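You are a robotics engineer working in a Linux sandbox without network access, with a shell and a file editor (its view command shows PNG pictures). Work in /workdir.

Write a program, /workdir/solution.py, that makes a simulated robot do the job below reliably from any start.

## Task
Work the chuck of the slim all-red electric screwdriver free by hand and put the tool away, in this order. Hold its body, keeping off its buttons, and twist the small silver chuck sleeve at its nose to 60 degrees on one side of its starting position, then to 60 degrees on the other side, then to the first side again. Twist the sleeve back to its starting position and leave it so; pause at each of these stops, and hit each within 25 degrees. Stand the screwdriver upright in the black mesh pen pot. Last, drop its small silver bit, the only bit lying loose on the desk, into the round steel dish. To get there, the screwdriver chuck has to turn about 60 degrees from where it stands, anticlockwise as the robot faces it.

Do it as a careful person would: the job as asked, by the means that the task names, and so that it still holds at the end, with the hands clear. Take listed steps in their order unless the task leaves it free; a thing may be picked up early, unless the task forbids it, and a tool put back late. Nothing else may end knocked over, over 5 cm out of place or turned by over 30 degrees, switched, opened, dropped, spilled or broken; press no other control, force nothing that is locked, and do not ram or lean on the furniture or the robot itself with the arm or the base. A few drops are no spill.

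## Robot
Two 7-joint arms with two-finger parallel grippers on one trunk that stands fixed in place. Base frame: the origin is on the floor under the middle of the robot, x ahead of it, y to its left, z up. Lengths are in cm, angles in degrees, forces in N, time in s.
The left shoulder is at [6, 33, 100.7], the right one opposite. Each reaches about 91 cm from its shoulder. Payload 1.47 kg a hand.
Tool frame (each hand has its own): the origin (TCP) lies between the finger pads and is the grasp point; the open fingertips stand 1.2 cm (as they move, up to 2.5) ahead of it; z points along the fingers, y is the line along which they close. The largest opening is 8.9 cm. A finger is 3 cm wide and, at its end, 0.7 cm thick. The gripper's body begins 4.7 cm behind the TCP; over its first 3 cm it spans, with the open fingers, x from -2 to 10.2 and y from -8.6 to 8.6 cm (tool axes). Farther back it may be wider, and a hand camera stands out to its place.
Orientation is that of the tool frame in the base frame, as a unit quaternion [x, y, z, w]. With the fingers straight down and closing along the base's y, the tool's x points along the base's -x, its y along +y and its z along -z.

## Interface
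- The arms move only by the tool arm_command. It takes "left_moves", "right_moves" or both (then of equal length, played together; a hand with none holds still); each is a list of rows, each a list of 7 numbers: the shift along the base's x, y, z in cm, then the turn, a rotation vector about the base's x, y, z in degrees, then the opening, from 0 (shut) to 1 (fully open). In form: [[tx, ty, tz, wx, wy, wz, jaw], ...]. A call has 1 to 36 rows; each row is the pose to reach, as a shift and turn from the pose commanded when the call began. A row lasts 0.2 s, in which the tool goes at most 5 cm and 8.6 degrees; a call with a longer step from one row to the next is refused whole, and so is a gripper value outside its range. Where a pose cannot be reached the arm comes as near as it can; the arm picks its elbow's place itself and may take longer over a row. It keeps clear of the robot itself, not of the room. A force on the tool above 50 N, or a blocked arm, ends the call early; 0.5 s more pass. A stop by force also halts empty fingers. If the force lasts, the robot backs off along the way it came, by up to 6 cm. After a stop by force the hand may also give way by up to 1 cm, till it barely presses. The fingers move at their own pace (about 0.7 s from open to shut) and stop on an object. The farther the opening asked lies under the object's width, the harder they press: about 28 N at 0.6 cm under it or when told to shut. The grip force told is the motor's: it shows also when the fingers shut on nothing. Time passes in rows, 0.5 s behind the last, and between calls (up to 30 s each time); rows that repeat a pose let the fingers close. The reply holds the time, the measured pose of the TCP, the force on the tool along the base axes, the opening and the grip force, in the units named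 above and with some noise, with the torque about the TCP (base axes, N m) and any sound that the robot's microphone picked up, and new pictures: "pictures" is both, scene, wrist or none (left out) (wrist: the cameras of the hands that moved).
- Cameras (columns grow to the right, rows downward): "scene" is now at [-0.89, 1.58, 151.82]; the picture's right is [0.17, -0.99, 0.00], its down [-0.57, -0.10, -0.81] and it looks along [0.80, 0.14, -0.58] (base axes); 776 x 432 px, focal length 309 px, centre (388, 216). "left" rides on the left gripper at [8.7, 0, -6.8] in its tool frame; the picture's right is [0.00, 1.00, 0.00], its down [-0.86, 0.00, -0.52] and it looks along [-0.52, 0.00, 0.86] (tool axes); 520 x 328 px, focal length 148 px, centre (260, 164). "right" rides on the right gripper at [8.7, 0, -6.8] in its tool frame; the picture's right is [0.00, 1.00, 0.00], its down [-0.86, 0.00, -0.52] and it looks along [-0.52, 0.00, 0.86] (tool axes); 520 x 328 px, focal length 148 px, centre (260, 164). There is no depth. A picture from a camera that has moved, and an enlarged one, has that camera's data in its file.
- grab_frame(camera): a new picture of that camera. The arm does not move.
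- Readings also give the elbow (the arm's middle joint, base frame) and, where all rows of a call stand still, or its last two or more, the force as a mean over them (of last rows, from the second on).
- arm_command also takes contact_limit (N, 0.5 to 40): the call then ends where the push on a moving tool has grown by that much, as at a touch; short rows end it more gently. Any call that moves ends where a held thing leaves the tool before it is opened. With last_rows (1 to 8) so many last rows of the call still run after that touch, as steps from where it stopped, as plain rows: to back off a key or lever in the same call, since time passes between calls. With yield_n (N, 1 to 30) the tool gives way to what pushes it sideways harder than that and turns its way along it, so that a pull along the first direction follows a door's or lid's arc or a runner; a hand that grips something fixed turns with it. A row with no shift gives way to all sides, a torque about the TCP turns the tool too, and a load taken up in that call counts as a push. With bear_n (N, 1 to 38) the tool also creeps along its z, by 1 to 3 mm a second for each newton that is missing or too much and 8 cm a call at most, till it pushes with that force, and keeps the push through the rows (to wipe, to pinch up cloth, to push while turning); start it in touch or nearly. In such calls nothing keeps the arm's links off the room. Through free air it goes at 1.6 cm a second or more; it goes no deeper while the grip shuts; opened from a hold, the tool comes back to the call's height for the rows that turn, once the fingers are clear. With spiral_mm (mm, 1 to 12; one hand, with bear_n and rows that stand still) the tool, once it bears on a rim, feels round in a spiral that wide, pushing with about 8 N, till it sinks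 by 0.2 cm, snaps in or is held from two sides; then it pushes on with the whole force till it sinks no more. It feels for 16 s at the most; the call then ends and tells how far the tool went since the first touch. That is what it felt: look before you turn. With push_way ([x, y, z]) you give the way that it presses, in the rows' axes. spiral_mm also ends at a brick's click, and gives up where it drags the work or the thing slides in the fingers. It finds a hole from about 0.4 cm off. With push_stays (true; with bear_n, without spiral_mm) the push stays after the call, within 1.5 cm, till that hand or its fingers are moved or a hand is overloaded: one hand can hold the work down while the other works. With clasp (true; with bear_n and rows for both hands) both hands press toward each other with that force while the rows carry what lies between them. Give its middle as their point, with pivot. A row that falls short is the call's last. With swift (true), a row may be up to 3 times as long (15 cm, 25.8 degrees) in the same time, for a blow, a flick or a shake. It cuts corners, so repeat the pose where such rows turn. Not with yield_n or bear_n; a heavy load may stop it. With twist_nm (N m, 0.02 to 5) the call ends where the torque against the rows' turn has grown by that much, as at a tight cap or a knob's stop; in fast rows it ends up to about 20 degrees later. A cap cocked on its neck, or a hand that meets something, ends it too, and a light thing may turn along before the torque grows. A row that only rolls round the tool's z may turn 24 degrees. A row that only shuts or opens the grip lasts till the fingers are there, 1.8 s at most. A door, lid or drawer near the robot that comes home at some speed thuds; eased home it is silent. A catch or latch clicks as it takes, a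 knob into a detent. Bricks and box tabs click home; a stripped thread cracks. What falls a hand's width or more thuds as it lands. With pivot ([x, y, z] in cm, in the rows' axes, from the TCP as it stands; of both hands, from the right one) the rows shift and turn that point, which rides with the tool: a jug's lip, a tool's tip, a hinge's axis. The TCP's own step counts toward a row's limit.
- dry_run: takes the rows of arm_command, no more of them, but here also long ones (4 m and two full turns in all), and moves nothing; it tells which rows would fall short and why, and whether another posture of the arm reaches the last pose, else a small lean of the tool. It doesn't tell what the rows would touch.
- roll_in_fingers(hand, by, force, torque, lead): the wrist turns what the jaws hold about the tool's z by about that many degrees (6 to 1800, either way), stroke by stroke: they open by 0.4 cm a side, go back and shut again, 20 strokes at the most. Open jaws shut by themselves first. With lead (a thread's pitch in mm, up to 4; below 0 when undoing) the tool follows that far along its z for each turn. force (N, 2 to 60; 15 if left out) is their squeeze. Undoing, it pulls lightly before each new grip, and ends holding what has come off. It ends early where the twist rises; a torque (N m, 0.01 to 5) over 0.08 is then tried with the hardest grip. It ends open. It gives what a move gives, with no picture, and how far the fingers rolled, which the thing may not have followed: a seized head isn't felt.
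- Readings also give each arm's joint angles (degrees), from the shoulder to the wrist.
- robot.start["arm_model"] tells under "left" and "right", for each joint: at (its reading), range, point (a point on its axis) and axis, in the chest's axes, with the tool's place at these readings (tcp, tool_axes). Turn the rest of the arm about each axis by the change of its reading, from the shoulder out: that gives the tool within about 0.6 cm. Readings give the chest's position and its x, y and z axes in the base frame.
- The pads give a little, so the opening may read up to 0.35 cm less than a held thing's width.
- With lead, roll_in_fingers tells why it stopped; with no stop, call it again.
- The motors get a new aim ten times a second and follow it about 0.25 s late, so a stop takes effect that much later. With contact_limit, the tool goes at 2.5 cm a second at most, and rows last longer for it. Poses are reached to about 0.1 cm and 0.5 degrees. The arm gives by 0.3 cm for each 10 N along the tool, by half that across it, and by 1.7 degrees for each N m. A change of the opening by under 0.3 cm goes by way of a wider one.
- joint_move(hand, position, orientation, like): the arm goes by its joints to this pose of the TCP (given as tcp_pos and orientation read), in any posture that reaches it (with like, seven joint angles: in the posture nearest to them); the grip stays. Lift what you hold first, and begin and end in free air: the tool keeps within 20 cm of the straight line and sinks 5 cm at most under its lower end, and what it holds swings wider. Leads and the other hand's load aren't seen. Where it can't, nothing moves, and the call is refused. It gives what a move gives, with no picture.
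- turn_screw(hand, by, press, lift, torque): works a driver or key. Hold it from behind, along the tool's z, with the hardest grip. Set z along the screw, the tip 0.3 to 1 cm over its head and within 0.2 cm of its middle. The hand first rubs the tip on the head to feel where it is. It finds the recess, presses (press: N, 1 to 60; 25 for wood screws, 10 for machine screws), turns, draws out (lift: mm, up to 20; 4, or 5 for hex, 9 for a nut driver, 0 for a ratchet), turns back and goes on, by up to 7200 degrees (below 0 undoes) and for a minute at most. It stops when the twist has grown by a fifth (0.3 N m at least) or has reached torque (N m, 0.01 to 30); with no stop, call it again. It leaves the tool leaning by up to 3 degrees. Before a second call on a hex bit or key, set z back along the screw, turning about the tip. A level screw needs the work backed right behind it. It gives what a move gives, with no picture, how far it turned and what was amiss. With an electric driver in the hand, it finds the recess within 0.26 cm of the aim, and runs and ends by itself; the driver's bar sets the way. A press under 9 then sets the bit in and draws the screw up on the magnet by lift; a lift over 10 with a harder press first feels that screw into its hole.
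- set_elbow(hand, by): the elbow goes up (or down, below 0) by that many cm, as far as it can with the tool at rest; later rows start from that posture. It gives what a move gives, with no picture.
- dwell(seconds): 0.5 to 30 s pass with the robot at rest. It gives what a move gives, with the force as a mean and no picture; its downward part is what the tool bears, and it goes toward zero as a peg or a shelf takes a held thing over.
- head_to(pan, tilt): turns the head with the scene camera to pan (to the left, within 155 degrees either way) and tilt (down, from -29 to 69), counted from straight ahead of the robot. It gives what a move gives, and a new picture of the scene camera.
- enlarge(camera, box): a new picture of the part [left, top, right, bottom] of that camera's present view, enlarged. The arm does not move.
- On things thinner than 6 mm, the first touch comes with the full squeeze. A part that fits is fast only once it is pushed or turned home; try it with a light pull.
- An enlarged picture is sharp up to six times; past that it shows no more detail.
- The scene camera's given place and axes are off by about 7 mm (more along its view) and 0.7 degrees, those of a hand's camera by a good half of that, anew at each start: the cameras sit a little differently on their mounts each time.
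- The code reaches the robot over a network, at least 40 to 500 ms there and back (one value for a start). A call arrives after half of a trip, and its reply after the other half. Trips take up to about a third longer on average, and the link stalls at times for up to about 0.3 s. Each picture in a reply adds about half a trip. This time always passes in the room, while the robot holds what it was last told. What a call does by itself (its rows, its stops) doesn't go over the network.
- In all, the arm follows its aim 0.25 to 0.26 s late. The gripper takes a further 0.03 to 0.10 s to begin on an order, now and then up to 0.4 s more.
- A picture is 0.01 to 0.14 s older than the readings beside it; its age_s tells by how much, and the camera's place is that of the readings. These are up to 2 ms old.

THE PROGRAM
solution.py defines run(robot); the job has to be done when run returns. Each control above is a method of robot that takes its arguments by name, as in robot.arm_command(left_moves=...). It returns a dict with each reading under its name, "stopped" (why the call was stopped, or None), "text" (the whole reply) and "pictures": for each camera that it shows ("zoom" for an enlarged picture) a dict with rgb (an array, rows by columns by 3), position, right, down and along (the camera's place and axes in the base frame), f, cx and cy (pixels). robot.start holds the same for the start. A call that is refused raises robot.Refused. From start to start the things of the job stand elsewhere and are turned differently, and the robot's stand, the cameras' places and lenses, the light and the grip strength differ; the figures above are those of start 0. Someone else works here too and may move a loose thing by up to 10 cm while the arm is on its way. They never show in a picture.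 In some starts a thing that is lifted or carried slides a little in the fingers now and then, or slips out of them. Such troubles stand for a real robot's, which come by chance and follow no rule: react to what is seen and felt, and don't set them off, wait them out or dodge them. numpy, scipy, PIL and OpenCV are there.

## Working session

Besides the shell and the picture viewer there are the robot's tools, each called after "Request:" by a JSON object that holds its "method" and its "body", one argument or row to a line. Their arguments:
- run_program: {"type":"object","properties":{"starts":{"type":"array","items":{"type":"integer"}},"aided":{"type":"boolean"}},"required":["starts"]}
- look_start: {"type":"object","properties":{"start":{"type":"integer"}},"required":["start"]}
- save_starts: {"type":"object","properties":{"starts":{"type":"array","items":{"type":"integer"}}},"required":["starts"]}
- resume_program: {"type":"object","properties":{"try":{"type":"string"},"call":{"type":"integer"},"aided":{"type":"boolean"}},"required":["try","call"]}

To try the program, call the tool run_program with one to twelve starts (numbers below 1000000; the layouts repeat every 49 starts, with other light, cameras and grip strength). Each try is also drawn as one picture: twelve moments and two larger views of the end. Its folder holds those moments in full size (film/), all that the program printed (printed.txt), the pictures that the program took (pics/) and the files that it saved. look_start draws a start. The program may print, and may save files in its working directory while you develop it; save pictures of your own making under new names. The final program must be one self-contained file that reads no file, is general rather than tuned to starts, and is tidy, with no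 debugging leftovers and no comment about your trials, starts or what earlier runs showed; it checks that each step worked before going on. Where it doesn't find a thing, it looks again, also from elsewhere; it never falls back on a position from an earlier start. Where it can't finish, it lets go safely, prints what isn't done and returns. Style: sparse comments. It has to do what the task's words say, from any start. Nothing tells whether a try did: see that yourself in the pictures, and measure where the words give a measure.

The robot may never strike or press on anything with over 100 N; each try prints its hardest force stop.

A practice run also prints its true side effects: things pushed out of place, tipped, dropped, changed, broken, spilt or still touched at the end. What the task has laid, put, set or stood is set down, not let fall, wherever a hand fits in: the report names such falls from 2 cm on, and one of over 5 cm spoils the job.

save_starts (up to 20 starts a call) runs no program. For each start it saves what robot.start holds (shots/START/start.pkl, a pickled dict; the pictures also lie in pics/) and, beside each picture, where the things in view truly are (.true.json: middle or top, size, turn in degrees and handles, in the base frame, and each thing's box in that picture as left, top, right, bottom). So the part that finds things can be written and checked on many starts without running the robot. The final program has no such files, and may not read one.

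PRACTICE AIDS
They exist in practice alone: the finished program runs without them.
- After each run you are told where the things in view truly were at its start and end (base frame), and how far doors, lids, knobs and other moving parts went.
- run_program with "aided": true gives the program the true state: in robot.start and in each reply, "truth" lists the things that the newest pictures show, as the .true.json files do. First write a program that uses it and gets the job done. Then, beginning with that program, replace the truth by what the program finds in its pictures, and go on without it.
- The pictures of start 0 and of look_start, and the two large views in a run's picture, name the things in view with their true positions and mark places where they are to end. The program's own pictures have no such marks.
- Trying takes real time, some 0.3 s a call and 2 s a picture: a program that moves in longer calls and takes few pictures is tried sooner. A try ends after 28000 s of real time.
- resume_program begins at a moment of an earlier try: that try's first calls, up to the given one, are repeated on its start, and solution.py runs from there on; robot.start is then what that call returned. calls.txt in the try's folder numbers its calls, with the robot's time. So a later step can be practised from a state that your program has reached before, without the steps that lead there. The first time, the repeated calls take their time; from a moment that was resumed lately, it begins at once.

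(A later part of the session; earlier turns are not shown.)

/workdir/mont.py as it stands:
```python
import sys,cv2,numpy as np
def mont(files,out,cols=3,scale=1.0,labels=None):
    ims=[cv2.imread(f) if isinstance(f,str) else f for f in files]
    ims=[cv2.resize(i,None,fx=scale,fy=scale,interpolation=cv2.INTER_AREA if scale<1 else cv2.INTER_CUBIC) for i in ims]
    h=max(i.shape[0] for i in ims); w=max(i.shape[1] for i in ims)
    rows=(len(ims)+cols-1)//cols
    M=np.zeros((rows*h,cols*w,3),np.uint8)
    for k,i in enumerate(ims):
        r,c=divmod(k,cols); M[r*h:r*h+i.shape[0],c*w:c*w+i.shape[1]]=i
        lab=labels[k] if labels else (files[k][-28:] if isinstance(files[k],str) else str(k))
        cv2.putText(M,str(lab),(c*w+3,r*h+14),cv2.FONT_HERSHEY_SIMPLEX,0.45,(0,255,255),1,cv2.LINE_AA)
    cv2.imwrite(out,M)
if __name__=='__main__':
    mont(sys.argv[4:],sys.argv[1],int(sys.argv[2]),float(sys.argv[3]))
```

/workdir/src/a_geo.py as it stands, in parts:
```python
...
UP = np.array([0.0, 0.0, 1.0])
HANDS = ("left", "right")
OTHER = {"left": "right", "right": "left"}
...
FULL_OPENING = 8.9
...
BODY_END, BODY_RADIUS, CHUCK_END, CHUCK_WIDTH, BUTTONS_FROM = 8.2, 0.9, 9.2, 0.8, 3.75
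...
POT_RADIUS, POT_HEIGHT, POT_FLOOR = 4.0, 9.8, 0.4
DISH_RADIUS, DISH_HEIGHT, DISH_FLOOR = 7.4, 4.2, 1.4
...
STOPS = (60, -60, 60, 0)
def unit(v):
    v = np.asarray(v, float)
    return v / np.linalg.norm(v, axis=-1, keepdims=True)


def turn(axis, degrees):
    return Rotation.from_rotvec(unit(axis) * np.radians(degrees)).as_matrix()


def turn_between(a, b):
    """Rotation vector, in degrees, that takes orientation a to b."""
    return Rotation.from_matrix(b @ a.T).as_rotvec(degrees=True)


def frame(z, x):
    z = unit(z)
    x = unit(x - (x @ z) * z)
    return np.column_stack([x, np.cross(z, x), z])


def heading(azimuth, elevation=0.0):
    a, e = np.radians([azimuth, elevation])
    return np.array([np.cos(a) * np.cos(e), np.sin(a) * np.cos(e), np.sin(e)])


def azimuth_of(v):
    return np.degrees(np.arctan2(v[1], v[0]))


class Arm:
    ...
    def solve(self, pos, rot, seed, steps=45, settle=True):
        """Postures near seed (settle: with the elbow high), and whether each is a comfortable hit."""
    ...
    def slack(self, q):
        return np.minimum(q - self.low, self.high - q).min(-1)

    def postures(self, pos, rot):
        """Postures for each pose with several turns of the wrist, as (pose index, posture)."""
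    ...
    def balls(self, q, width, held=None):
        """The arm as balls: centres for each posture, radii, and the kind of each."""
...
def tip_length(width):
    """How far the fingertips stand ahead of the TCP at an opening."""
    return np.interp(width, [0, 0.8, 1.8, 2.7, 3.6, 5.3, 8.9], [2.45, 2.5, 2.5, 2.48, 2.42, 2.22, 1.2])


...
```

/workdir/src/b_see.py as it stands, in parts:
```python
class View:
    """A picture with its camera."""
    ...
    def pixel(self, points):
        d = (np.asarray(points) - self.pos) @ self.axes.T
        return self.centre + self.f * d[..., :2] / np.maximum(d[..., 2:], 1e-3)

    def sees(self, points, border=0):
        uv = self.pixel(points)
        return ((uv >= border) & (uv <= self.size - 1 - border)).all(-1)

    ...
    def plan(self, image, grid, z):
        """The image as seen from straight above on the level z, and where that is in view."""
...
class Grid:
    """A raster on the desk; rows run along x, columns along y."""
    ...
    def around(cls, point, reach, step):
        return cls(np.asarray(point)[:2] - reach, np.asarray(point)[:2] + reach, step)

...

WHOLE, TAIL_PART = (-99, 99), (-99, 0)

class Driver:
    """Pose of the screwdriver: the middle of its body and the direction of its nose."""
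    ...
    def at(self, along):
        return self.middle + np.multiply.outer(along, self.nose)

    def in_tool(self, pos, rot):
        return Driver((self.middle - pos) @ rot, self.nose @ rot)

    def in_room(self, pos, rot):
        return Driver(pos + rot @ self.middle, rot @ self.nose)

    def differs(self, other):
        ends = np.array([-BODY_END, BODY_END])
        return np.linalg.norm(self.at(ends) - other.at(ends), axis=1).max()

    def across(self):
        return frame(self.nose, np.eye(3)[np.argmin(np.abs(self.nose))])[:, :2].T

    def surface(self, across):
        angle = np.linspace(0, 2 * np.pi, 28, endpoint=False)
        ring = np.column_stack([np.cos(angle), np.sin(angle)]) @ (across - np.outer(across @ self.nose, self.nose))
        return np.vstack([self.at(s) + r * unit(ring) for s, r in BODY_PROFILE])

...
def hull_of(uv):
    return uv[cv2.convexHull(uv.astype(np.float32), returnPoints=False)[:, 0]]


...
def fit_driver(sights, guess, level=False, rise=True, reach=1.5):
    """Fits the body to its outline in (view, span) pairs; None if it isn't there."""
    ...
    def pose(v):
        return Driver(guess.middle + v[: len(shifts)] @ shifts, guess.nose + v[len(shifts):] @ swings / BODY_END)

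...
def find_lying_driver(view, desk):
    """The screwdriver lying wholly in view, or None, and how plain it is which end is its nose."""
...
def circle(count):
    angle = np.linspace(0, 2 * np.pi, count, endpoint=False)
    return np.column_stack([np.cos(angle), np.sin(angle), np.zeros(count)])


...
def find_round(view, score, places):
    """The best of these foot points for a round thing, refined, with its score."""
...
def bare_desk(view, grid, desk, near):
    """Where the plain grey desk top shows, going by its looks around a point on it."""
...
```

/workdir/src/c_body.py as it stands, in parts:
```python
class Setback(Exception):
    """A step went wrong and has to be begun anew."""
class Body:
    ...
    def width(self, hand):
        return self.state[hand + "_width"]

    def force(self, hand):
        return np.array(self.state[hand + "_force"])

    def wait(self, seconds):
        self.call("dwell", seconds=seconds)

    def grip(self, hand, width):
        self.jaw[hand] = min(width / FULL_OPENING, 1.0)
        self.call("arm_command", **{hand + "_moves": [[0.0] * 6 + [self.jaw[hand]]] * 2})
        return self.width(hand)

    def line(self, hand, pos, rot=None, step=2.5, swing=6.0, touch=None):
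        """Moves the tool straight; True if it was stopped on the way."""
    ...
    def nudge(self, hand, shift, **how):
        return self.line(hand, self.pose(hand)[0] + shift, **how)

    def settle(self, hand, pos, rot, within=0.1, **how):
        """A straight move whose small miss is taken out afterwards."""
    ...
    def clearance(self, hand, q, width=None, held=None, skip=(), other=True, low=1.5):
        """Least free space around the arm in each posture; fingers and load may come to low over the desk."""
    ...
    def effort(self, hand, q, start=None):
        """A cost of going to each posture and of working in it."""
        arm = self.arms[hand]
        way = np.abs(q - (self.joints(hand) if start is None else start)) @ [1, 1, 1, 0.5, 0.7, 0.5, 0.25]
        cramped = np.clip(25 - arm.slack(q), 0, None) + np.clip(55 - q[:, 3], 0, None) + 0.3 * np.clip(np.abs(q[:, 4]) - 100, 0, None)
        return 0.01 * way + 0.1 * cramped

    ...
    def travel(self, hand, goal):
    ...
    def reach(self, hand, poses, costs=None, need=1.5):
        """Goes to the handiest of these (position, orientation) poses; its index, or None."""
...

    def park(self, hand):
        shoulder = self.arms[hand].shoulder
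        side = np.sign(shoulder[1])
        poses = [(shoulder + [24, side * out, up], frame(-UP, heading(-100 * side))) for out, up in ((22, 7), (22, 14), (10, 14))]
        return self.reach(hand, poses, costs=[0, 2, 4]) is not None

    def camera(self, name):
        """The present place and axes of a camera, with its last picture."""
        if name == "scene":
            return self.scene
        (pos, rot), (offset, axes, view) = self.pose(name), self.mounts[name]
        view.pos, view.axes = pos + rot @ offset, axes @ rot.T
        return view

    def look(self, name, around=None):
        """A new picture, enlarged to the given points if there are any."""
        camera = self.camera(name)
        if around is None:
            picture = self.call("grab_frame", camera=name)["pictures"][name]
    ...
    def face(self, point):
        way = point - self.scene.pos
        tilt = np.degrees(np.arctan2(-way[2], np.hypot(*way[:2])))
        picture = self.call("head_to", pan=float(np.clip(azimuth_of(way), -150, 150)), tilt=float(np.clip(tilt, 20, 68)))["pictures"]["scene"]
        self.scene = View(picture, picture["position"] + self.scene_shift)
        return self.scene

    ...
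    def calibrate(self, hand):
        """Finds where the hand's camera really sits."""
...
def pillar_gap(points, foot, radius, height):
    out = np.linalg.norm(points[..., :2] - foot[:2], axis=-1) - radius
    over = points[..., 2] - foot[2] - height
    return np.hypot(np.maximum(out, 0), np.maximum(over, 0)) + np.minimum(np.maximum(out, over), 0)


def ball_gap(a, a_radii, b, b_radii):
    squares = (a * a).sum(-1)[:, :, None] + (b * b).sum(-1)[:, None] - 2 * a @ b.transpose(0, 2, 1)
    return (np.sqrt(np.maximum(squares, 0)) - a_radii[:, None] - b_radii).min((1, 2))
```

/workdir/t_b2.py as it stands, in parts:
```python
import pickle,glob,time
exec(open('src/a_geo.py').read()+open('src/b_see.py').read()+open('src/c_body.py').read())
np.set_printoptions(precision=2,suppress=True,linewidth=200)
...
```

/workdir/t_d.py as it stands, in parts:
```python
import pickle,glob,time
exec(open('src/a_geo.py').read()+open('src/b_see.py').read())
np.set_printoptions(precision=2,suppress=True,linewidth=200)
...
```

```bash
cd /workdir && python3 - <<'EOF'
s=open('src/c_body.py').read()
a=s.index('    def park(self'); b=s.index('    def camera(self')
s=s[:a]+'''    def park(self, hand):
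        shoulder = self.arms[hand].shoulder
        side = np.sign(shoulder[1])
        poses = [(shoulder + [24, side * out, up], frame(-UP, heading(-100 * side))) for out, up in ((22, 7), (22, 14), (10, 14))]
        return self.reach(hand, poses, costs=[0, 2, 4]) is not None

    def hover(self, hand, point, distance):
        """Brings the hand's camera to look down on a point from about that far."""
        outward = unit((point - self.arms[hand].shoulder) * [1, 1, 0])
        leans = (0, 25, 50)
        turns = [turn(np.cross(outward, UP), lean) @ frame(-UP, heading(a)) for lean in leans for a in range(0, 360, 45)]
        poses = [(point - rot @ [2.0, 0, distance], rot) for rot in turns]
        return self.reach(hand, poses, costs=np.repeat(leans, 8) * 0.08, need=2.5) is not None

    def nearest_hands(self, point):
        return sorted(HANDS, key=lambda h: np.linalg.norm(point - self.arms[h].shoulder))

'''+s[b:]
open('src/c_body.py','w').write(s)
s=open('src/b_see.py').read()
s=s.replace("WHOLE, TAIL_PART = (-99, 99), (-99, 0)","WHOLE, TAIL_PART, NOSE_PART = (-99, 99), (-99, 0), (3, 99)")
s=s.replace('''    def across(self):''','''    def box(self, start, end, margin):
        """Corners of a box around a stretch of the axis."""
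        return (self.at(np.array([start, end]))[:, None] + margin * np.vstack([np.eye(3), -np.eye(3)])).reshape(-1, 3)

    def across(self):''')
open('src/b_see.py','w').write(s)
EOF
cat > src/d_job.py <<'EOF'


VESSELS = {"pot": (pot_score, POT_RADIUS, POT_HEIGHT), "dish": (dish_score, DISH_RADIUS, DISH_HEIGHT)}
PAD_CORNER = np.array([-1.5, 0, 2.48])
GRASP_AT, GRASP_OPENING, DESK_GAP = 1.7, 3.4, 0.12
CHUCK_DEPTH = 0.75


def grasp_pose(driver, tilt):
    """A hold on the lying body behind its buttons, with the wrist leaning toward the nose."""
    rot = frame(-heading(azimuth_of(driver.nose), 90 - tilt), -driver.nose)
    return driver.at(GRASP_AT) - (BODY_RADIUS - DESK_GAP) * UP - rot @ PAD_CORNER, rot


def holding_poses(held, driver, count):
    """Tool poses all round the axis that put the held screwdriver at this pose."""
    base = frame(driver.nose, driver.across()[0]) @ frame(held.nose, held.across()[0]).T
    turns = np.array([turn(driver.nose, a) @ base for a in np.linspace(0, 360, count, endpoint=False)])
    return driver.middle - turns @ held.middle, turns


def chuck_point(driver):
    """Where the TCP stands when the fingertips hold the sleeve."""
    return driver.at(CHUCK_END - CHUCK_DEPTH + tip_length(CHUCK_WIDTH))


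class Job(Body):
    def __init__(self, robot):
        super().__init__(robot)
        self.holder = None
        self.last_seen = self.desk * UP + 55 * heading(azimuth_of(self.scene.axes[2]))
        self.grid = Grid((-20, -110), (110, 110), 0.5)
        self.room = None
        self.stops = list(STOPS)
        self.chuck_angle = 0.0

    # Finding things

    def search(self, what, find, near):
        """Calls find with a camera at ever more places until it gives something."""
        if not self.scene.sees(near, 60):
            self.face(near)
        spots = sorted((self.desk * UP + 56 * heading(a) for a in range(-90, 91, 30)), key=lambda s: np.linalg.norm(s - near))
        found = find("scene")
        for spot in [near, *spots]:
            if found is None:
                self.face(spot)
                found = find("scene")
            if found is None:
                hand = next((h for h in self.nearest_hands(spot) if h != self.holder and self.hover(h, spot, 27)), None)
                if hand:
                    found = find(hand)
                    self.park(hand)
        if found is None:
            raise Setback(f"the {what} was not found")
        return found

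    def see_vessel(self, name, camera, near, reach):
        score, radius, height = VESSELS[name]

        def outline(place, margin):
            return np.vstack([place + (radius + margin) * circle(12) + z * UP for z in (0, height)])

        place = np.array([*near[:2], self.desk])
        for span, step in ((reach, 0.6), (1.8, 0.3)):
            places = Grid.around(place, span, step).points(self.desk).reshape(-1, 3)
            view = self.look(camera, outline(place, span + 2) if span < 20 else None)
            place, value = find_round(view, score, places)
            if value < 0.25:
                return None
        if value < 0.42:
            return None
        self.obstacles[name] = (place, radius + 0.3, height)
        return place

    def find_vessel(self, name):
        known = name in self.obstacles
        near = self.obstacles[name][0] if known else self.last_seen
        if known and self.see_vessel(name, "scene", near, 13) is not None:
            return self.obstacles[name][0]
        return self.search(name, lambda camera: self.see_vessel(name, camera, near, 60), near)

    def check_vessels(self):
        """Notes if the pot or the dish has been moved, as far as the head can see."""
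        for name in VESSELS:
            self.see_vessel(name, "scene", self.obstacles[name][0], 13)

    def see_driver(self, camera):
        driver, _ = find_lying_driver(self.look(camera), self.desk)
        if driver is None:
            return None
        driver, plain = find_lying_driver(self.look(camera, driver.box(-9, 9, 4)), self.desk)
        return driver if plain > 0.2 else None

    def find_driver(self):
        driver = self.search("screwdriver", self.see_driver, self.last_seen)
        self.last_seen = driver.middle - BODY_RADIUS * UP
        return driver

    def map_desk(self, driver):
        """Notes how much bare desk there is around each point."""
        bare = bare_desk(self.look("scene"), self.grid, self.desk, self.last_seen)
        points = self.grid.points(driver.middle[2])
        along = np.clip((points - driver.middle) @ driver.nose, -BODY_END, CHUCK_END)
        closed = ndimage.binary_closing(bare, np.ones((11, 11), bool))
        bare |= closed & (np.linalg.norm(points - driver.at(along), axis=-1) < 4)
        labels, _ = ndimage.label(~bare)
        bare |= np.bincount(labels.ravel())[labels] * self.grid.step ** 2 < 14
        self.room = ndimage.distance_transform_edt(bare) * self.grid.step

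    def survey(self):
        for hand in HANDS:
            self.calibrate(hand)
        for hand in HANDS:
            self.park(hand)
        driver = self.find_driver()
        self.face(self.last_seen)
        self.map_desk(driver)
        for name in VESSELS:
            self.find_vessel(name)

    # Taking the screwdriver up

    def pot_postures(self, hand, held, pot):
        """Postures that stand the held screwdriver in the pot, with their costs."""
        arm = self.arms[hand]
        pos, rot = holding_poses(held, Driver(pot + (POT_FLOOR + BODY_END) * UP, UP), 18)
        index, low = arm.postures(pos, rot)
        if not len(low):
            return low, np.empty(0)
        high, good = arm.solve(pos[index] + (POT_HEIGHT + 2) * UP, rot[index], low, steps=25, settle=False)
        room = self.clearance(hand, low, 2 * BODY_RADIUS, held, skip=("pot",), other=False, low=0.0)
        cost = self.effort(hand, low, low) + self.effort(hand, high, high) + self.cramp(hand, low, held, ("pot",))
        good &= (room > -1.0) & (np.abs(high - low).max(1) < 50)
        return high[good], cost[good]

    def cramp(self, hand, q, held=None, skip=()):
        return 0.0

    def plan_grasp(self, driver):
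        """The hand, its tilt and its posture for a hold from which the pot can be reached."""
        plans = []
        for tilt in (35, 42, 29):
            pos, rot = grasp_pose(driver, tilt)
            for hand in HANDS:
                _, q = self.arms[hand].postures(pos, rot)
                _, pot_costs = self.pot_postures(hand, driver.in_tool(pos, rot), self.obstacles["pot"][0])
                if len(q) and len(pot_costs):
                    room = self.clearance(hand, q, GRASP_OPENING, other=False, low=-1.5)
                    cost = self.effort(hand, q) + pot_costs.min() + 0.3 * abs(tilt - 35) + np.clip(1.5 - room, 0, None)
                    plans += [(c, hand, tilt, posture) for c, posture, r in zip(cost, q, room) if r > 0.2]
        return sorted(plans, key=lambda plan: plan[0])

    def go_over(self, driver):
        """Brings a hand over the screwdriver; the hand and its tilt."""
        for _, hand, tilt, q in self.plan_grasp(driver)[:6]:
            pos, rot = grasp_pose(driver, tilt)
            self.park(OTHER[hand])
            above, good = self.arms[hand].solve(pos + 12 * UP, rot, q, steps=25, settle=False)
            if good[0] and self.travel(hand, above[0]):
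                return hand, tilt
        raise Setback("the screwdriver is out of reach")

    def see_tail(self, hand, driver, reach=1.5):
        view = self.look(hand, driver.box(-BODY_END, 1, 2.2))
        return fit_driver([(view, TAIL_PART)], driver, level=True, rise=False, reach=reach)

    def pick_driver(self):
        from_head = driver = self.find_driver()
        for _ in range(5):
            hand, tilt = self.go_over(driver)
            self.grip(hand, FULL_OPENING)
            seen = self.see_driver(hand)
            if seen is None:
                self.park(hand)
                from_head = driver = self.find_driver()
                continue
            shift, driver = seen.differs(driver), seen
            self.last_seen = driver.middle - BODY_RADIUS * UP
            self.check_vessels()
            if shift < 5 and self.close_on_driver(hand, driver, tilt):
                return
        raise Setback("the screwdriver could not be taken")

    def close_on_driver(self, hand, driver, tilt):
        self.grip(hand, GRASP_OPENING)
        for height in (3.5, 1.0):
            pos, rot = grasp_pose(driver, tilt)
            stopped = self.settle(hand, pos + height * UP, rot, within=0.15, **({} if height > 2 else {"touch": 4, "step": 0.5}))
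            seen = None if stopped else self.see_tail(hand, driver)
            if seen is None or seen.differs(driver) > (1.5 if height > 2 else 0.6):
                self.nudge(hand, 8 * UP)
                return False
            driver = seen
        pos, rot = grasp_pose(driver, tilt)
        self.line(hand, pos + 0.8 * UP, rot)
        touched = self.line(hand, pos - 1.2 * UP, rot, step=0.15, touch=3)
        here, facing = self.pose(hand)
        level = (here + facing @ PAD_CORNER)[2]
        self.note("touch level", level, "seen", driver.middle[2] - BODY_RADIUS)
        if not touched:
            self.nudge(hand, 8 * UP)
            return False
        self.desk = level
        driver = Driver([*driver.middle[:2], level + BODY_RADIUS], driver.nose)
        self.nudge(hand, DESK_GAP * UP)
        if not 1.3 < self.grip(hand, 0) < 2.1:
            self.grip(hand, GRASP_OPENING)
            self.nudge(hand, 8 * UP)
            return False
        held = driver.in_tool(*self.pose(hand))
        self.holder, self.held[hand] = hand, Driver(held.middle * [1, 0, 1], held.nose * [1, 0, 1])
        self.nudge(hand, 3 * UP, step=0.7)
        self.check_hold()
        return True

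    def carried(self):
        return self.held[self.holder].in_room(*self.pose(self.holder))

    def check_hold(self):
        """Makes sure that the screwdriver is still in the fingers, and notes how it sits there."""
        hand, guess = self.holder, self.carried()
        if self.width(hand) < 1.2:
            raise Setback("the screwdriver slipped out")
        seen = fit_driver([(self.look(hand, guess.box(-BODY_END, 1, 3)), TAIL_PART)], guess, reach=3)
        if seen is None:
            raise Setback("the screwdriver doesn't show in the fingers")
        self.note("hold moved", seen.differs(guess))
        if seen.differs(guess) > 0.5:
            self.held[hand] = seen.in_tool(*self.pose(hand))

    # Twisting the chuck

    def station_plans(self, driver):
        """Pairs of postures in which one hand holds the screwdriver so and the other can twist it."""
        holder, twister = self.holder, OTHER[self.holder]
        _, q = self.arms[holder].postures(*holding_poses(self.held[holder], driver, 12))
        turns = np.array([turn(driver.nose, a) @ frame(-driver.nose, driver.across()[0]) for a in range(0, 360, 30)])
        index, p = self.arms[twister].postures(np.tile(chuck_point(driver), (12, 1)), turns)
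        if not len(q) or not len(p):
            return []
        back, good = self.arms[twister].solve(np.tile(chuck_point(driver) + 6 * driver.nose, (len(p), 1)), turns[index], p, 20, False)
        rolled = p[:, None] + np.outer([-65, -30, 0, 30, 65], np.eye(7)[6])
        good &= self.arms[twister].slack(rolled).min(1) > 8
        room_q = self.clearance(holder, q, other=False, low=-1.0)
        room_p = self.clearance(twister, rolled.reshape(-1, 7), 3.0, other=False).reshape(len(p), -1).min(1)
        mine, radii, kinds = self.arms[holder].balls(q, self.width(holder))
        theirs, sizes, _ = self.arms[twister].balls(rolled.reshape(-1, 7), 3.0)
        plans = []
        for i in np.flatnonzero(room_q > 2):
            room = np.minimum(ball_gap(theirs, sizes, mine[i][None], radii).reshape(len(p), -1).min(1), room_p)
            cost = self.effort(twister, p) + self.effort(holder, q[i:i + 1]) + 0.6 * np.clip(4 - room, 0, None)
            plans += [(cost[k], q[i], back[k]) for k in np.flatnonzero(good & (room > 1.5))]
        return plans

    def go_to_station(self):
        """Holds the screwdriver nose up, low over bare desk, and brings the other hand over it."""
        holder, twister = self.holder, OTHER[self.holder]
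        spots, room = self.grid.points(self.desk)[::10, ::10].reshape(-1, 3), self.room[::10, ::10].ravel()
        pot, shoulder = self.obstacles["pot"][0], self.arms[twister].shoulder
        far = np.max([np.linalg.norm((spots - arm.shoulder)[:, :2], axis=1) for arm in self.arms.values()], 0)
        gap = np.min([pillar_gap(spots, *thing) for thing in self.obstacles.values()], 0)
        costs = (0.03 * np.linalg.norm(spots - pot, axis=1) + 0.03 * np.linalg.norm(spots - self.last_seen, axis=1)
                 + 0.3 * np.clip(12 - room, 0, None) + 0.2 * np.clip(12 - gap, 0, None) + 0.15 * np.clip(far - 64, 0, None))
        order = [k for k in np.argsort(costs) if room[k] > 2.5 and gap[k] > 4][:10]
        for lean in (0, 25, 45, 60):
            plans = []
            for k in order:
                nose = heading(azimuth_of(shoulder - spots[k]), 90 - lean)
                driver = Driver(spots[k] + (1 + BODY_RADIUS * np.sin(np.radians(lean))) * UP + BODY_END * nose, nose)
                plans += [(cost + costs[k], *postures) for cost, *postures in self.station_plans(driver)]
            for cost, q, back in sorted(plans, key=lambda plan: plan[0])[:4]:
                if self.travel(holder, q):
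                    self.note("station", lean, cost, q, back)
                    self.check_hold()
                    self.grip(twister, 4.0)
                    if self.travel(twister, back):
                        return
        raise Setback("there is no place where both hands reach the screwdriver")

    def see_chuck(self, middle):
        """Measures the held screwdriver with both hands' cameras."""
        holder, twister, guess = self.holder, OTHER[self.holder], self.carried()
        sights = []
        for roll in (-45, 45):
            self.line(twister, chuck_point(guess) + 3.5 * guess.nose, frame(-guess.nose, turn(guess.nose, roll) @ middle), swing=8)
            sights.append((self.look(twister, guess.box(2, CHUCK_END, 2.5)), NOSE_PART))
        sights.append((self.look(holder, guess.box(-BODY_END, 1, 2.5)), TAIL_PART))
        driver = fit_driver(sights, guess)
        if driver is None:
            raise Setback("the chuck doesn't show")
        self.held[holder] = driver.in_tool(*self.pose(holder))
        return driver

    def twist_chuck(self):
        self.go_to_station()
        holder, twister = self.holder, OTHER[self.holder]
        middle = self.pose(twister)[1][:, 0]
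        driver = self.see_chuck(middle)
        rot = frame(-driver.nose, turn(driver.nose, self.chuck_angle) @ middle)
        self.grip(twister, 2.2)
        self.settle(twister, chuck_point(driver) + 1.5 * driver.nose, rot, swing=8)
        if self.settle(twister, chuck_point(driver), rot, within=0.06, step=0.3, touch=3):
            raise Setback("the fingers met something beside the chuck")
        if not CHUCK_WIDTH - 0.45 < self.grip(twister, 0) < CHUCK_WIDTH + 0.2:
            raise Setback("the fingers missed the chuck")
        while self.stops:
            self.roll_to(self.stops[0])
            self.wait(2.0)
            self.note("stop", self.chuck_angle)
            self.stops.pop(0)
        self.grip(twister, 3.0)
        self.nudge(twister, 6 * driver.nose)
        self.park(twister)

    def roll_to(self, angle):
        twister = OTHER[self.holder]
        pos, before = self.pose(twister)
        axis, by = -before[:, 2], angle - self.chuck_angle
        count = int(abs(by) / 6) + 1
        rows = [[0.0] * 3 + (axis * by * (i + 1) / count).tolist() + [0.0] for i in range(count)]
        reply = self.call("arm_command", **{twister + "_moves": rows})
        self.chuck_angle += turn_between(before, self.pose(twister)[1]) @ axis
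        if reply["stopped"] or self.width(twister) < CHUCK_WIDTH - 0.45 or self.width(self.holder) < 1.2:
            raise Setback("the hold was lost while twisting")

    # Putting the screwdriver away

    def stand_in_pot(self):
        hand = self.holder
        pot = self.find_vessel("pot")
        for _ in range(4):
            q, cost = self.pot_postures(hand, self.held[hand], pot)
            if not len(q) or not any(self.travel(hand, q[k]) for k in np.argsort(cost + self.effort(hand, q))[:4]):
                raise Setback("the pot is out of reach")
            self.check_hold()
            seen = self.see_vessel("pot", hand, pot, 13)
            if seen is not None and np.linalg.norm(seen - pot) < 4:
                break
            pot = self.find_vessel("pot") if seen is None else seen
        else:
            raise Setback("the pot doesn't show under the hand")
        pot, held = seen, self.held[hand]
        facing = self.pose(hand)[1]
        rot = frame(UP, facing[:, 1]) @ frame(held.nose, np.eye(3)[1]).T
        foot = pot + POT_FLOOR * UP + 0.6 * unit(rot[:, 2] * [1, 1, 0])
        pos = foot + BODY_END * UP - rot @ held.middle
        self.line(hand, pos + (POT_HEIGHT + 1) * UP, rot)
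        stopped = self.line(hand, pos + 1.0 * UP, rot, step=0.5, touch=4) or self.line(hand, pos - 0.8 * UP, rot, step=0.15, touch=3)
        self.note("lowered", stopped, self.pose(hand)[0] - pos)
        if self.pose(hand)[0][2] > pos[2] + 1.2:
            raise Setback("the screwdriver met something on its way into the pot")
        self.grip(hand, 3.2)
        self.holder, self.held[hand] = None, None
        self.nudge(hand, -7 * rot[:, 2], step=0.8)
        self.look(hand)
        self.park(hand)
EOF
cat > src/z_dev.py <<'EOF'


import pickle, time, traceback
np.set_printoptions(precision=2, suppress=True, linewidth=200)


class Dev(Job):
    def __init__(self, robot):
        self.truth, self.views = {}, []
        super().__init__(robot)
        self.take(robot.start)

    def take(self, reply):
        for t in reply.get("truth") or []:
            self.truth[t["name"]] = t

    def call(self, name, **a):
        r = super().call(name, **a)
        self.take(r)
        self.count = getattr(self, "count", 0) + 1
        if r.get("stopped") and "contact_limit" not in a:
            self.note("STOPPED", name, r["stopped"])
        return r

    def note(self, *a):
        print("%d t=%.0f" % (getattr(self, "count", 0), self.state["time"]), *[round(float(x), 2) if isinstance(x, (float, np.floating)) else x for x in a])

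    def look(self, name, around=None):
        v = super().look(name, around)
        who = [f.name for f in traceback.extract_stack()[-3:-1]]
        self.views.append((who, name, v.rgb.astype(np.uint8), v.pos.copy(), v.axes.copy(), v.f, v.centre, dict(self.truth),
                           {h: (*self.pose(h), self.width(h)) for h in HANDS}))
        return v

    def err(self, tag, d):
        t, c = self.truth.get("red electric screwdriver"), self.truth.get("screwdriver chuck")
        if d is None or not t or not c:
            return self.note(tag, None if d is None else (d.middle, d.nose))
        self.note(tag, "mid", d.middle - t["centre"], "nose", d.nose - c["axis"], "chuck", d.at(8.7) - c["centre"])

    def see_driver(self, camera):
        d = super().see_driver(camera); self.err("see_driver " + camera, d); return d

    def see_tail(self, *a, **k):
        d = super().see_tail(*a, **k); self.err("see_tail", d); return d

    def see_chuck(self, *a, **k):
        d = super().see_chuck(*a, **k); self.err("see_chuck", d); return d

    def check_hold(self):
        super().check_hold(); self.err("hold w=%.2f" % self.width(self.holder), self.carried())

    def see_vessel(self, name, camera, near, reach):
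        p = super().see_vessel(name, camera, near, reach)
        t = self.truth.get({"pot": "pen pot", "dish": "steel parts dish"}[name])
        if camera != "scene" or p is None or reach > 20:
            self.note("see", name, camera, p if p is None or not t else (p - t["centre"])[:2])
        return p

    def roll_to(self, angle):
        super().roll_to(angle)
        self.note("rolled", *[x for h in (self.holder, OTHER[self.holder]) for x in (self.width(h), self.force(h), np.array(self.state[h + "_moment"]))])


def run(robot):
    job = Dev(robot)
    try:
        for step in (job.survey, job.pick_driver, job.twist_chuck, job.stand_in_pot):
            t = time.process_time()
            step()
            job.note("DONE", step.__name__, job.holder, "cpu", time.process_time() - t)
    except Exception:
        print(traceback.format_exc()[-900:])
    pickle.dump(job.views, open("views.pkl", "wb"))
EOF
cat > mk.sh <<'EOF'
#!/bin/bash
cd /workdir
if [ "$1" = final ]; then cat src/a_geo.py src/b_see.py src/c_body.py src/d_job.py > solution.py
else cat src/a_geo.py src/b_see.py src/c_body.py src/d_job.py src/${1:-z_dev}.py > solution.py; fi
python3 -c "import ast;ast.parse(open('/workdir/solution.py').read())" && wc -l solution.py
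EOF
chmod +x mk.sh; ./mk.sh
```

```text
1165 solution.py
```

Request:
{"method": "run_program", "body": {
  "starts": [0],
  "aided": true
}}

```text
start 0: the program ran to its end; ended at 11 s after 10 calls; force stops 0; side effects: none; picture: runs/009_start0/film.png
truly, at the start (base frame, cm): red electric screwdriver middle [66.1, 2.0, 75.9], turned -159.0 degrees; pen pot top [72.8, -17.4, 75.4], turned -84.0 degrees; dish top [67.5, 31.9, 76.4], turned -133.0 degrees; pen pot middle [72.8, -17.4, 79.9], turned -84.0 degrees; steel parts dish middle [67.5, 31.9, 77.1], turned -133.0 degrees
truly, at the end (base frame, cm): red electric screwdriver middle [66.1, 2.0, 75.9], turned -159.0 degrees; pen pot top [72.8, -17.4, 75.4], turned -84.0 degrees; dish top [67.5, 31.9, 76.4], turned -133.0 degrees
truly, parts that move: screwdriver chuck turns from 0 (shut) to 360 (open) degrees: 0 at the start, 0 to 0 on the way, 0 at the end
6 t=7 see_driver scene mid [1.02 0.1  0.  ] nose [-0.  0.  0.] chuck [1.   0.07 0.  ]
solution.py", line 1161, in run
    step()
    ~~~~^^
  File "solution.py", line 854, in survey
    self.find_vessel(name)
    ~~~~~~~~~~~~~~~~^^^^^^
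  File "solution.py", line 815, in find_vessel
    return self.search(name, lambda camera: self.see_vessel(name, camera, near, 60), near)
           ~~~~~~~~~~~^^^^^^^^^^^^^^^^^^^^^^^^^^^^^^^^^^^^^^^^^^^^^^^^^^^^^^^^^^^^^^^^^^^^
  File "solution.py", line 778, in search
    found = find("scene")
  File "solution.py", line 815, in <lambda>
    return self.search(name, lambda camera: self.see_vessel(name, camera, near, 60), near)
                                            ~~~~~~~~~~~~~~~^^^^^^^^^^^^^^^^^^^^^^^^
  File "solution.py", line 1148, in see_vessel
    self.note("see", name, camera, p if p is None or not t else (p - t["centre"])[:2])
                                                                     ~^^^^^^^^^^
KeyError: 'centre'
```

```bash
cd /workdir && sed -i 's/            self.truth\[t\["name"\]\] = t/            if "centre" in t: self.truth[t["name"]] = t/' src/z_dev.py && ./mk.sh
```

```text
1165 solution.py
```

Request:
{"method": "run_program", "body": {
  "starts": [0],
  "aided": true
}}

```text
start 0: the program ran to its end; ended at 36 s after 35 calls; force stops 0; side effects: screwdriver is still touched; picture: runs/010_start0/film.png
truly, at the start (base frame, cm): red electric screwdriver middle [66.1, 2.0, 75.9], turned -159.0 degrees; pen pot top [72.8, -17.4, 75.4], turned -84.0 degrees; dish top [67.5, 31.9, 76.4], turned -133.0 degrees; pen pot middle [72.8, -17.4, 79.9], turned -84.0 degrees; steel parts dish middle [67.5, 31.9, 77.1], turned -133.0 degrees
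truly, at the end (base frame, cm): red electric screwdriver middle [66.0, 2.1, 78.9], turned -159.0 degrees; pen pot top [72.8, -17.4, 75.4], turned -84.0 degrees; fitted cross bit middle [61.6, 15.0, 75.2], turned -90.0 degrees; dish top [67.5, 31.9, 76.4], turned -133.0 degrees; screwdriver tighten button middle [60.1, 0.8, 78.9], slid to -0.0 (shut 0.0, open 0.1); pen pot middle [72.8, -17.4, 79.9], turned -84.0 degrees; black adapter plug middle [84.5, -10.6, 75.4], turned -160.0 degrees; black wireless mouse middle [89.9, 8.2, 77.2], turned -86.0 degrees; small pocket drive middle [89.3, 14.3, 76.0], turned -77.0 degrees; steel parts dish middle [67.5, 31.9, 77.1], turned -133.0 degrees; keyboard second shift key middle [88.3, 22.3, 77.2], slid to -0.0 (shut 0.0, open 0.3); keyboard enter key middle [90.2, 20.9, 77.4], slid to -0.0 (shut 0.0, open 0.3); marker pen middle [82.5, -26.0, 75.9], turned -84.0 degrees; black rubber bumper middle [92.0, -17.0, 75.3], turned -60.0 degrees; square desk switch middle [96.4, 13.8, 76.2], turned -85.0 degrees; keyboard backspace key middle [94.0, 20.6, 77.7], slid to -0.0 (shut 0.0, open 0.3)
truly, parts that move: screwdriver chuck turns from 0 (shut) to 360 (open) degrees: 0 at the start, 0 to 0 on the way, 0 at the end; screwdriver tighten button slides from 0 (shut) to 1 (open) mm: -0 at the start, -0 to -0 on the way, -0 at the end; screwdriver loosen button slides from 0 (shut) to 1 (open) mm: -0 at the start, -0 to -0 on the way, -0 at the end; keyboard second shift key slides from 0 (shut) to 3 (open) mm: -0 at the start, -0 to -0 on the way, -0 at the end; keyboard enter key slides from 0 (shut) to 3 (open) mm: -0 at the start, -0 to -0 on the way, -0 at the end; keyboard right arrow key slides from 0 (shut) to 3 (open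) mm: -0 at the start, -0 to -0 on the way, -0 at the end; mouse menu button slides from 0 (shut) to 1 (open) mm: -0 at the start, -0 to -0 on the way, -0 at the end; mouse main button slides from 0 (shut) to 1 (open) mm: -0 at the start, -0 to -0 on the way, -0 at the end
6 t=7 see_driver scene mid [1.02 0.1  0.  ] nose [-0.  0.  0.] chuck [1.   0.07 0.  ]
10 t=9 see pot scene [ 1.42 -0.06]
12 t=9 see dish scene [1.12 0.6 ]
12 t=9 DONE survey None cpu 3.08
14 t=9 see_driver scene mid [1.61 0.22 0.  ] nose [-0.  0.  0.] chuck [1.58 0.21 0.  ]
20 t=21 see_driver right mid [-0.01  0.06  0.17] nose [-0.  0. -0.] chuck [-0.04  0.06  0.17]
21 t=21 see pot scene None
26 t=25 see_tail mid [0.09 0.03 0.17] nose [-0.  0. -0.] chuck [0.06 0.04 0.17]
29 t=28 see_tail mid [0.08 0.06 0.17] nose [-0.  0. -0.] chuck [0.04 0.06 0.17]
31 t=32 touch level 75.01 seen 75.17
35 t=36 hold moved 1.04
35 t=36 hold w=1.79 mid [0.24 0.06 0.44] nose [-0.    0.    0.07] chuck [0.14 0.14 4.08]
35 t=36 DONE pick_driver right cpu 0.99
Traceback (most recent call last):
  File "solution.py", line 1161, in run
    step()
    ~~~~^^
  File "solution.py", line 1030, in twist_chuck
    self.go_to_station()
    ~~~~~~~~~~~~~~~~~~^^
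  File "solution.py", line 1013, in go_to_station
    raise Setback("there is no place where both hands reach the screwdriver")
<run_path>.Setback: there is no place where both hands reach the screwdriver
```

View /workdir/runs/010_start0/film.png

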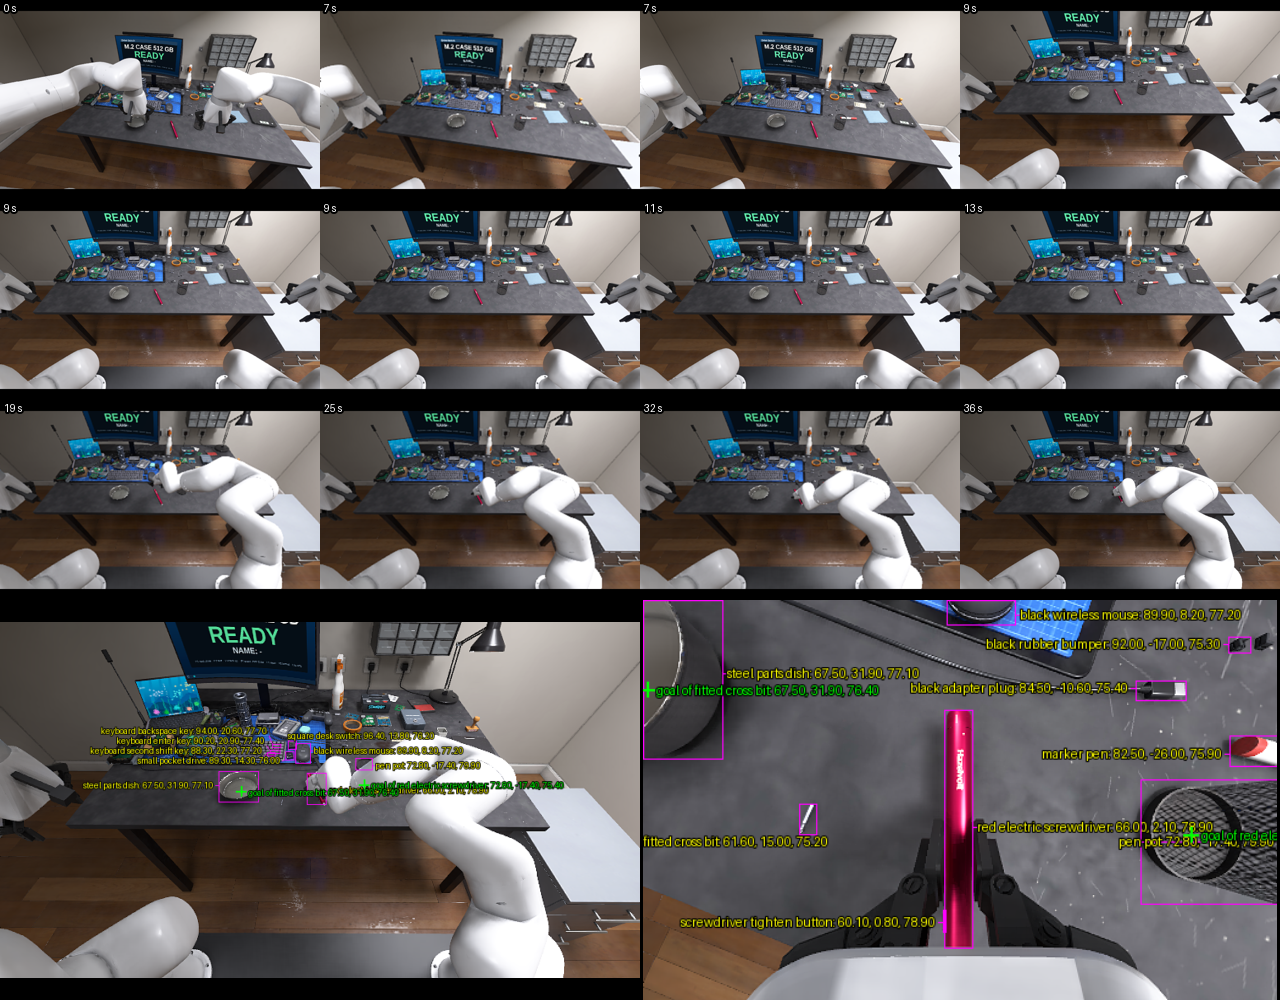

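```bash
cd /workdir && cat > lib.py <<'EOF'
import pickle,glob,time,sys
exec(''.join(open('/workdir/src/%s.py'%n).read() for n in ('a_geo','b_see','c_body','d_job')))
from mont import mont
np.set_printoptions(precision=2,suppress=True,linewidth=200)
def views(run):
    out=[]
    for who,name,rgb,pos,axes,f,centre,truth,hands in pickle.load(open(glob.glob('/workdir/runs/'+run+'/views.pkl')[0],'rb')):
        v=View(dict(rgb=rgb,f=f,cx=centre[0]+.5,cy=centre[1]+.5),pos,axes); v.who=who; v.name=name; v.truth=truth; v.hands=hands
        out.append(v)
    return out
def bgr(v): return v.rgb[...,::-1].astype(np.uint8).copy()
def true_driver(v):
    return Driver(v.truth['red electric screwdriver']['centre'],v.truth['screwdriver chuck']['axis'])
def draw(im,v,d,col=(0,255,0)):
    cv2.polylines(im,[np.round(hull_of(v.pixel(d.surface(d.across())))*8).astype(np.int32)],True,col,1,cv2.LINE_AA,3); return im
def load_job(run):
    j=Job.__new__(Job); j.__dict__.update(pickle.load(open(glob.glob('/workdir/runs/'+run+'/job.pkl')[0],'rb')))
    j.note=print
    def conv(x):
        if isinstance(x,tuple) and x and isinstance(x[0],str) and x[0]=='OBJ':
            o=globals()[x[1]].__new__(globals()[x[1]]); o.__dict__.update(x[2]); return o
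        if isinstance(x,dict): return {k:conv(v) for k,v in x.items()}
        if isinstance(x,tuple): return tuple(conv(v) for v in x)
        return x
    j.__dict__.update(conv(j.__dict__)); return j
EOF
python3 - <<'EOF'
s=open('/workdir/src/z_dev.py').read()
s=s.replace('''    pickle.dump(job.views, open("views.pkl", "wb"))''','''    pickle.dump(job.views, open("views.pkl", "wb"))

    def conv(x):
        if isinstance(x, (View, Arm, Grid, Driver)): return ("OBJ", type(x).__name__, x.__dict__)
        if isinstance(x, dict): return {k: conv(v) for k, v in x.items()}
        if isinstance(x, tuple): return tuple(conv(v) for v in x)
        return x
    pickle.dump(conv({k: v for k, v in job.__dict__.items() if k not in ("robot", "views")}), open("job.pkl", "wb"))''')
open('/workdir/src/z_dev.py','w').write(s)
EOF
python3 - <<'EOF'
exec(open('/workdir/lib.py').read())
V=[v for v in views('010*') if v.name!='scene']
mont([bgr(v) for v in V[2:]],'v/a.png',3,1,[v.who[-1] for v in V[2:]])
EOF
./mk.sh
```

```text
1172 solution.py
```

View /workdir/v/a.png

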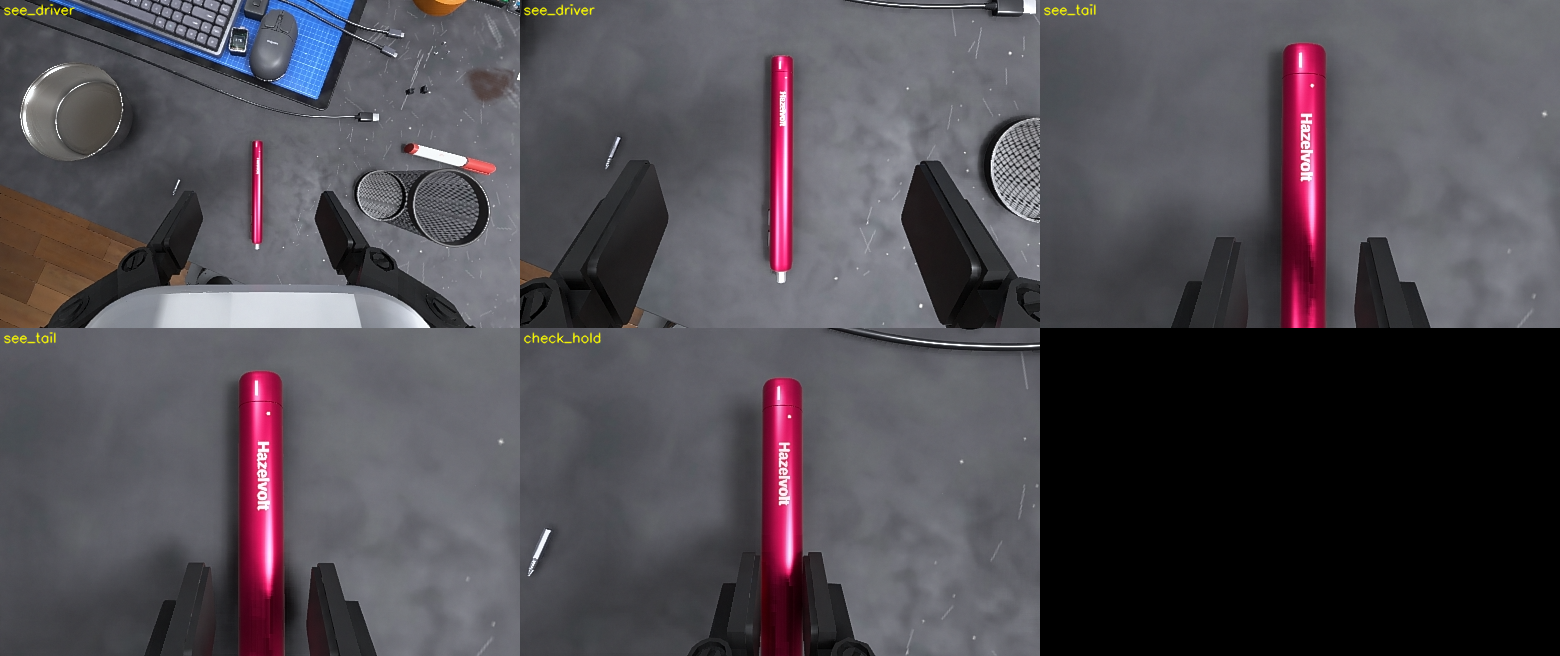

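Request:
{"method": "run_program", "body": {
  "starts": [1],
  "aided": true
}}

```text
start 1: the program ran to its end; ended at 109 s after 96 calls; force stops 0; side effects: screwdriver is still touched; picture: runs/011_start1/film.png
truly, at the start (base frame, cm): red electric screwdriver middle [60.0, 4.8, 75.9], turned -126.0 degrees; pen pot top [59.0, -13.7, 75.4], turned 6.0 degrees; dish top [53.3, 40.7, 76.4], turned 57.0 degrees; steel parts dish middle [53.3, 40.7, 77.1], turned 57.0 degrees; pen pot middle [59.0, -13.7, 79.9], turned 6.0 degrees; drive adapter cable middle [75.7, 38.3, 75.5]; keyboard space key middle [81.5, 34.3, 77.1], slid to -0.0 (shut 0.0, open 0.3)
truly, at the end (base frame, cm): red electric screwdriver middle [57.8, -14.0, 95.8], turned 120.0 degrees; pen pot top [59.0, -13.7, 75.4], turned 6.0 degrees; dish top [53.3, 40.7, 76.4], turned 57.0 degrees; screwdriver tighten button middle [58.4, -13.2, 101.8], slid to -0.0 (shut 0.0, open 0.1); pen pot middle [59.0, -13.7, 79.9], turned 6.0 degrees; marker pen middle [77.5, -26.0, 75.9], turned -84.0 degrees; black adapter plug middle [79.5, -10.6, 75.4], turned -160.0 degrees; black wireless mouse middle [84.9, 8.2, 77.2], turned -86.0 degrees; steel parts dish middle [53.3, 40.7, 77.1], turned 57.0 degrees; small pocket drive middle [84.3, 14.3, 76.0], turned -77.0 degrees
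truly, parts that move: keyboard space key slides from 0 (shut) to 3 (open) mm: -0 at the start, -0 to -0 on the way, -0 at the end; keyboard second alt key slides from 0 (shut) to 3 (open) mm: -0 at the start, -0 to -0 on the way, -0 at the end; keyboard fn key slides from 0 (shut) to 3 (open) mm: -0 at the start, -0 to -0 on the way, -0 at the end; keyboard second control key slides from 0 (shut) to 3 (open) mm: -0 at the start, -0 to -0 on the way, -0 at the end; keyboard left arrow key slides from 0 (shut) to 3 (open) mm: -0 at the start, -0 to -0 on the way, -0 at the end; keyboard down arrow key slides from 0 (shut) to 3 (open) mm: -0 at the start, -0 to -0 on the way, -0 at the end; screwdriver chuck turns from 0 (shut) to 360 (open) degrees: 0 at the start, 0 to 0.1 on the way, 0.1 at the end; screwdriver tighten button slides from 0 (shut) to 1 (open) mm: -0 at the start, -0 to -0 on the way, -0 at the end
7 t=7 see_driver scene mid [-0.48 -1.02  0.  ] nose [ 0.01 -0.    0.  ] chuck [-0.43 -1.    0.  ]
11 t=10 see pot scene [-1.21 -0.3 ]
13 t=10 see dish scene [-0.94 -0.22]
13 t=10 DONE survey None cpu 2.95
15 t=10 see_driver scene mid [-1.   -0.36  0.  ] nose [ 0.01 -0.    0.  ] chuck [-0.98 -0.33  0.  ]
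21 t=20 see_driver right mid [0.02 0.01 0.18] nose [ 0.  0. -0.] chuck [-0.01  0.08  0.18]
29 t=25 see_tail mid [ 0.07 -0.    0.18] nose [ 0.  0. -0.] chuck [0.05 0.06 0.18]
32 t=28 see_tail mid [0.03 0.08 0.18] nose [ 0.  0. -0.] chuck [0.01 0.15 0.18]
34 t=32 touch level 75.01 seen 75.18
38 t=36 hold moved 0.45
38 t=36 hold w=1.81 mid [ 0.08  0.09 -0.04] nose [-0.  0.  0.] chuck [-0.05  0.17  3.07]
38 t=36 DONE pick_driver right cpu 0.98
42 t=42 station 0 5.06 [ 7.66 56.33 16.06 64.06 41.18 78.54 63.14] [ 27.39  27.39   0.02  72.89  -0.01  79.72 -92.58]
43 t=42 hold moved 0.75
43 t=42 hold w=1.81 mid [-0.2   0.45 -0.29] nose [0.58 0.84 1.  ] chuck [ 4.81  7.99 16.8 ]
51 t=53 see_chuck mid [ 0.17 -0.32  0.21] nose [-0.01  0.03 -0.  ] chuck [ 0.04 -0.05  0.2 ]
60 t=67 rolled 1.81 [-0.2  1.7 -0.6] [-0.1  -0.06  0.03] 0.8 [ 0.9 -2.5  0.2] [-0.03 -0.05  0.01]
61 t=69 stop 60.15
62 t=74 rolled 1.81 [ 1.7 -0.3 -1.2] [-0.06  0.12 -0.01] 0.8 [-1.5 -0.3  0.5] [0.06 0.04 0.05]
63 t=77 stop -59.89
64 t=81 rolled 1.81 [-0.6  0.2 -0.4] [-0.05 -0.04  0.02] 0.8 [-1.   0.  -0.5] [ 0.    0.01 -0.01]
65 t=84 stop 60.05
66 t=87 rolled 1.81 [ 1.   2.3 -1.2] [-0.18 -0.04 -0.04] 0.8 [-0.2 -1.5 -0.1] [0.01 0.1  0.03]
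67 t=90 stop -0.04
71 t=96 DONE twist_chuck right cpu 0.82
77 t=101 hold moved 1.19
77 t=101 hold w=1.81 mid [ 0.08 -0.2  -0.47] nose [ 0.05 -0.08 -0.01] chuck [ 0.57 -0.83 -0.53]
78 t=101 see pot right None
82 t=103 hold moved 0.71
82 t=103 hold w=1.81 mid [-0.04 -0.07 -0.44] nose [-0.05  0.06 -0.  ] chuck [-0.58  0.35  0.05]
84 t=103 see pot right None
88 t=106 hold moved 0.25
88 t=106 hold w=1.81 mid [-0.09 -0.   -0.37] nose [-0.02  0.02 -0.  ] chuck [ 0.02 -0.13  0.13]
89 t=106 see pot right None
93 t=108 hold moved 0.12
93 t=108 hold w=1.81 mid [-0.08 -0.02 -0.38] nose [-0.02  0.02 -0.  ] chuck [ 0.03 -0.15  0.12]
94 t=108 see pot right None
Traceback (most recent call last):
  File "solution.py", line 1161, in run
    step()
    ~~~~^^
  File "solution.py", line 1076, in stand_in_pot
    raise Setback("the pot doesn't show under the hand")
<run_path>.Setback: the pot doesn't show under the hand
```

```bash
cd /workdir && python3 - <<'EOF'
exec(open('/workdir/lib.py').read())
V=[v for v in views('011*') if v.name!='scene']
V=V[6:15]
mont([bgr(v) for v in V],'v/a.png',3,1,[v.who[-1]+' '+v.name for v in V])
EOF
sed -n 50,70p runs/011_start1/calls.txt | cut -c1-250
```

```text
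50 53.2 s enlarge
51 53.4 s enlarge
52 55.5 s arm_command
53 57.3 s arm_command
54 58.1 s arm_command
55 59.1 s arm_command
56 60.9 s arm_command
57 61.8 s arm_command
58 62.6 s arm_command
59 63.8 s arm_command
60 66.7 s arm_command
61 69.3 s dwell
62 74.1 s arm_command
63 76.8 s dwell
64 81.4 s arm_command
65 84.0 s dwell
66 86.9 s arm_command
67 89.5 s dwell
68 90.8 s arm_command
69 92.0 s arm_command
70 94.4 s joint_move
```

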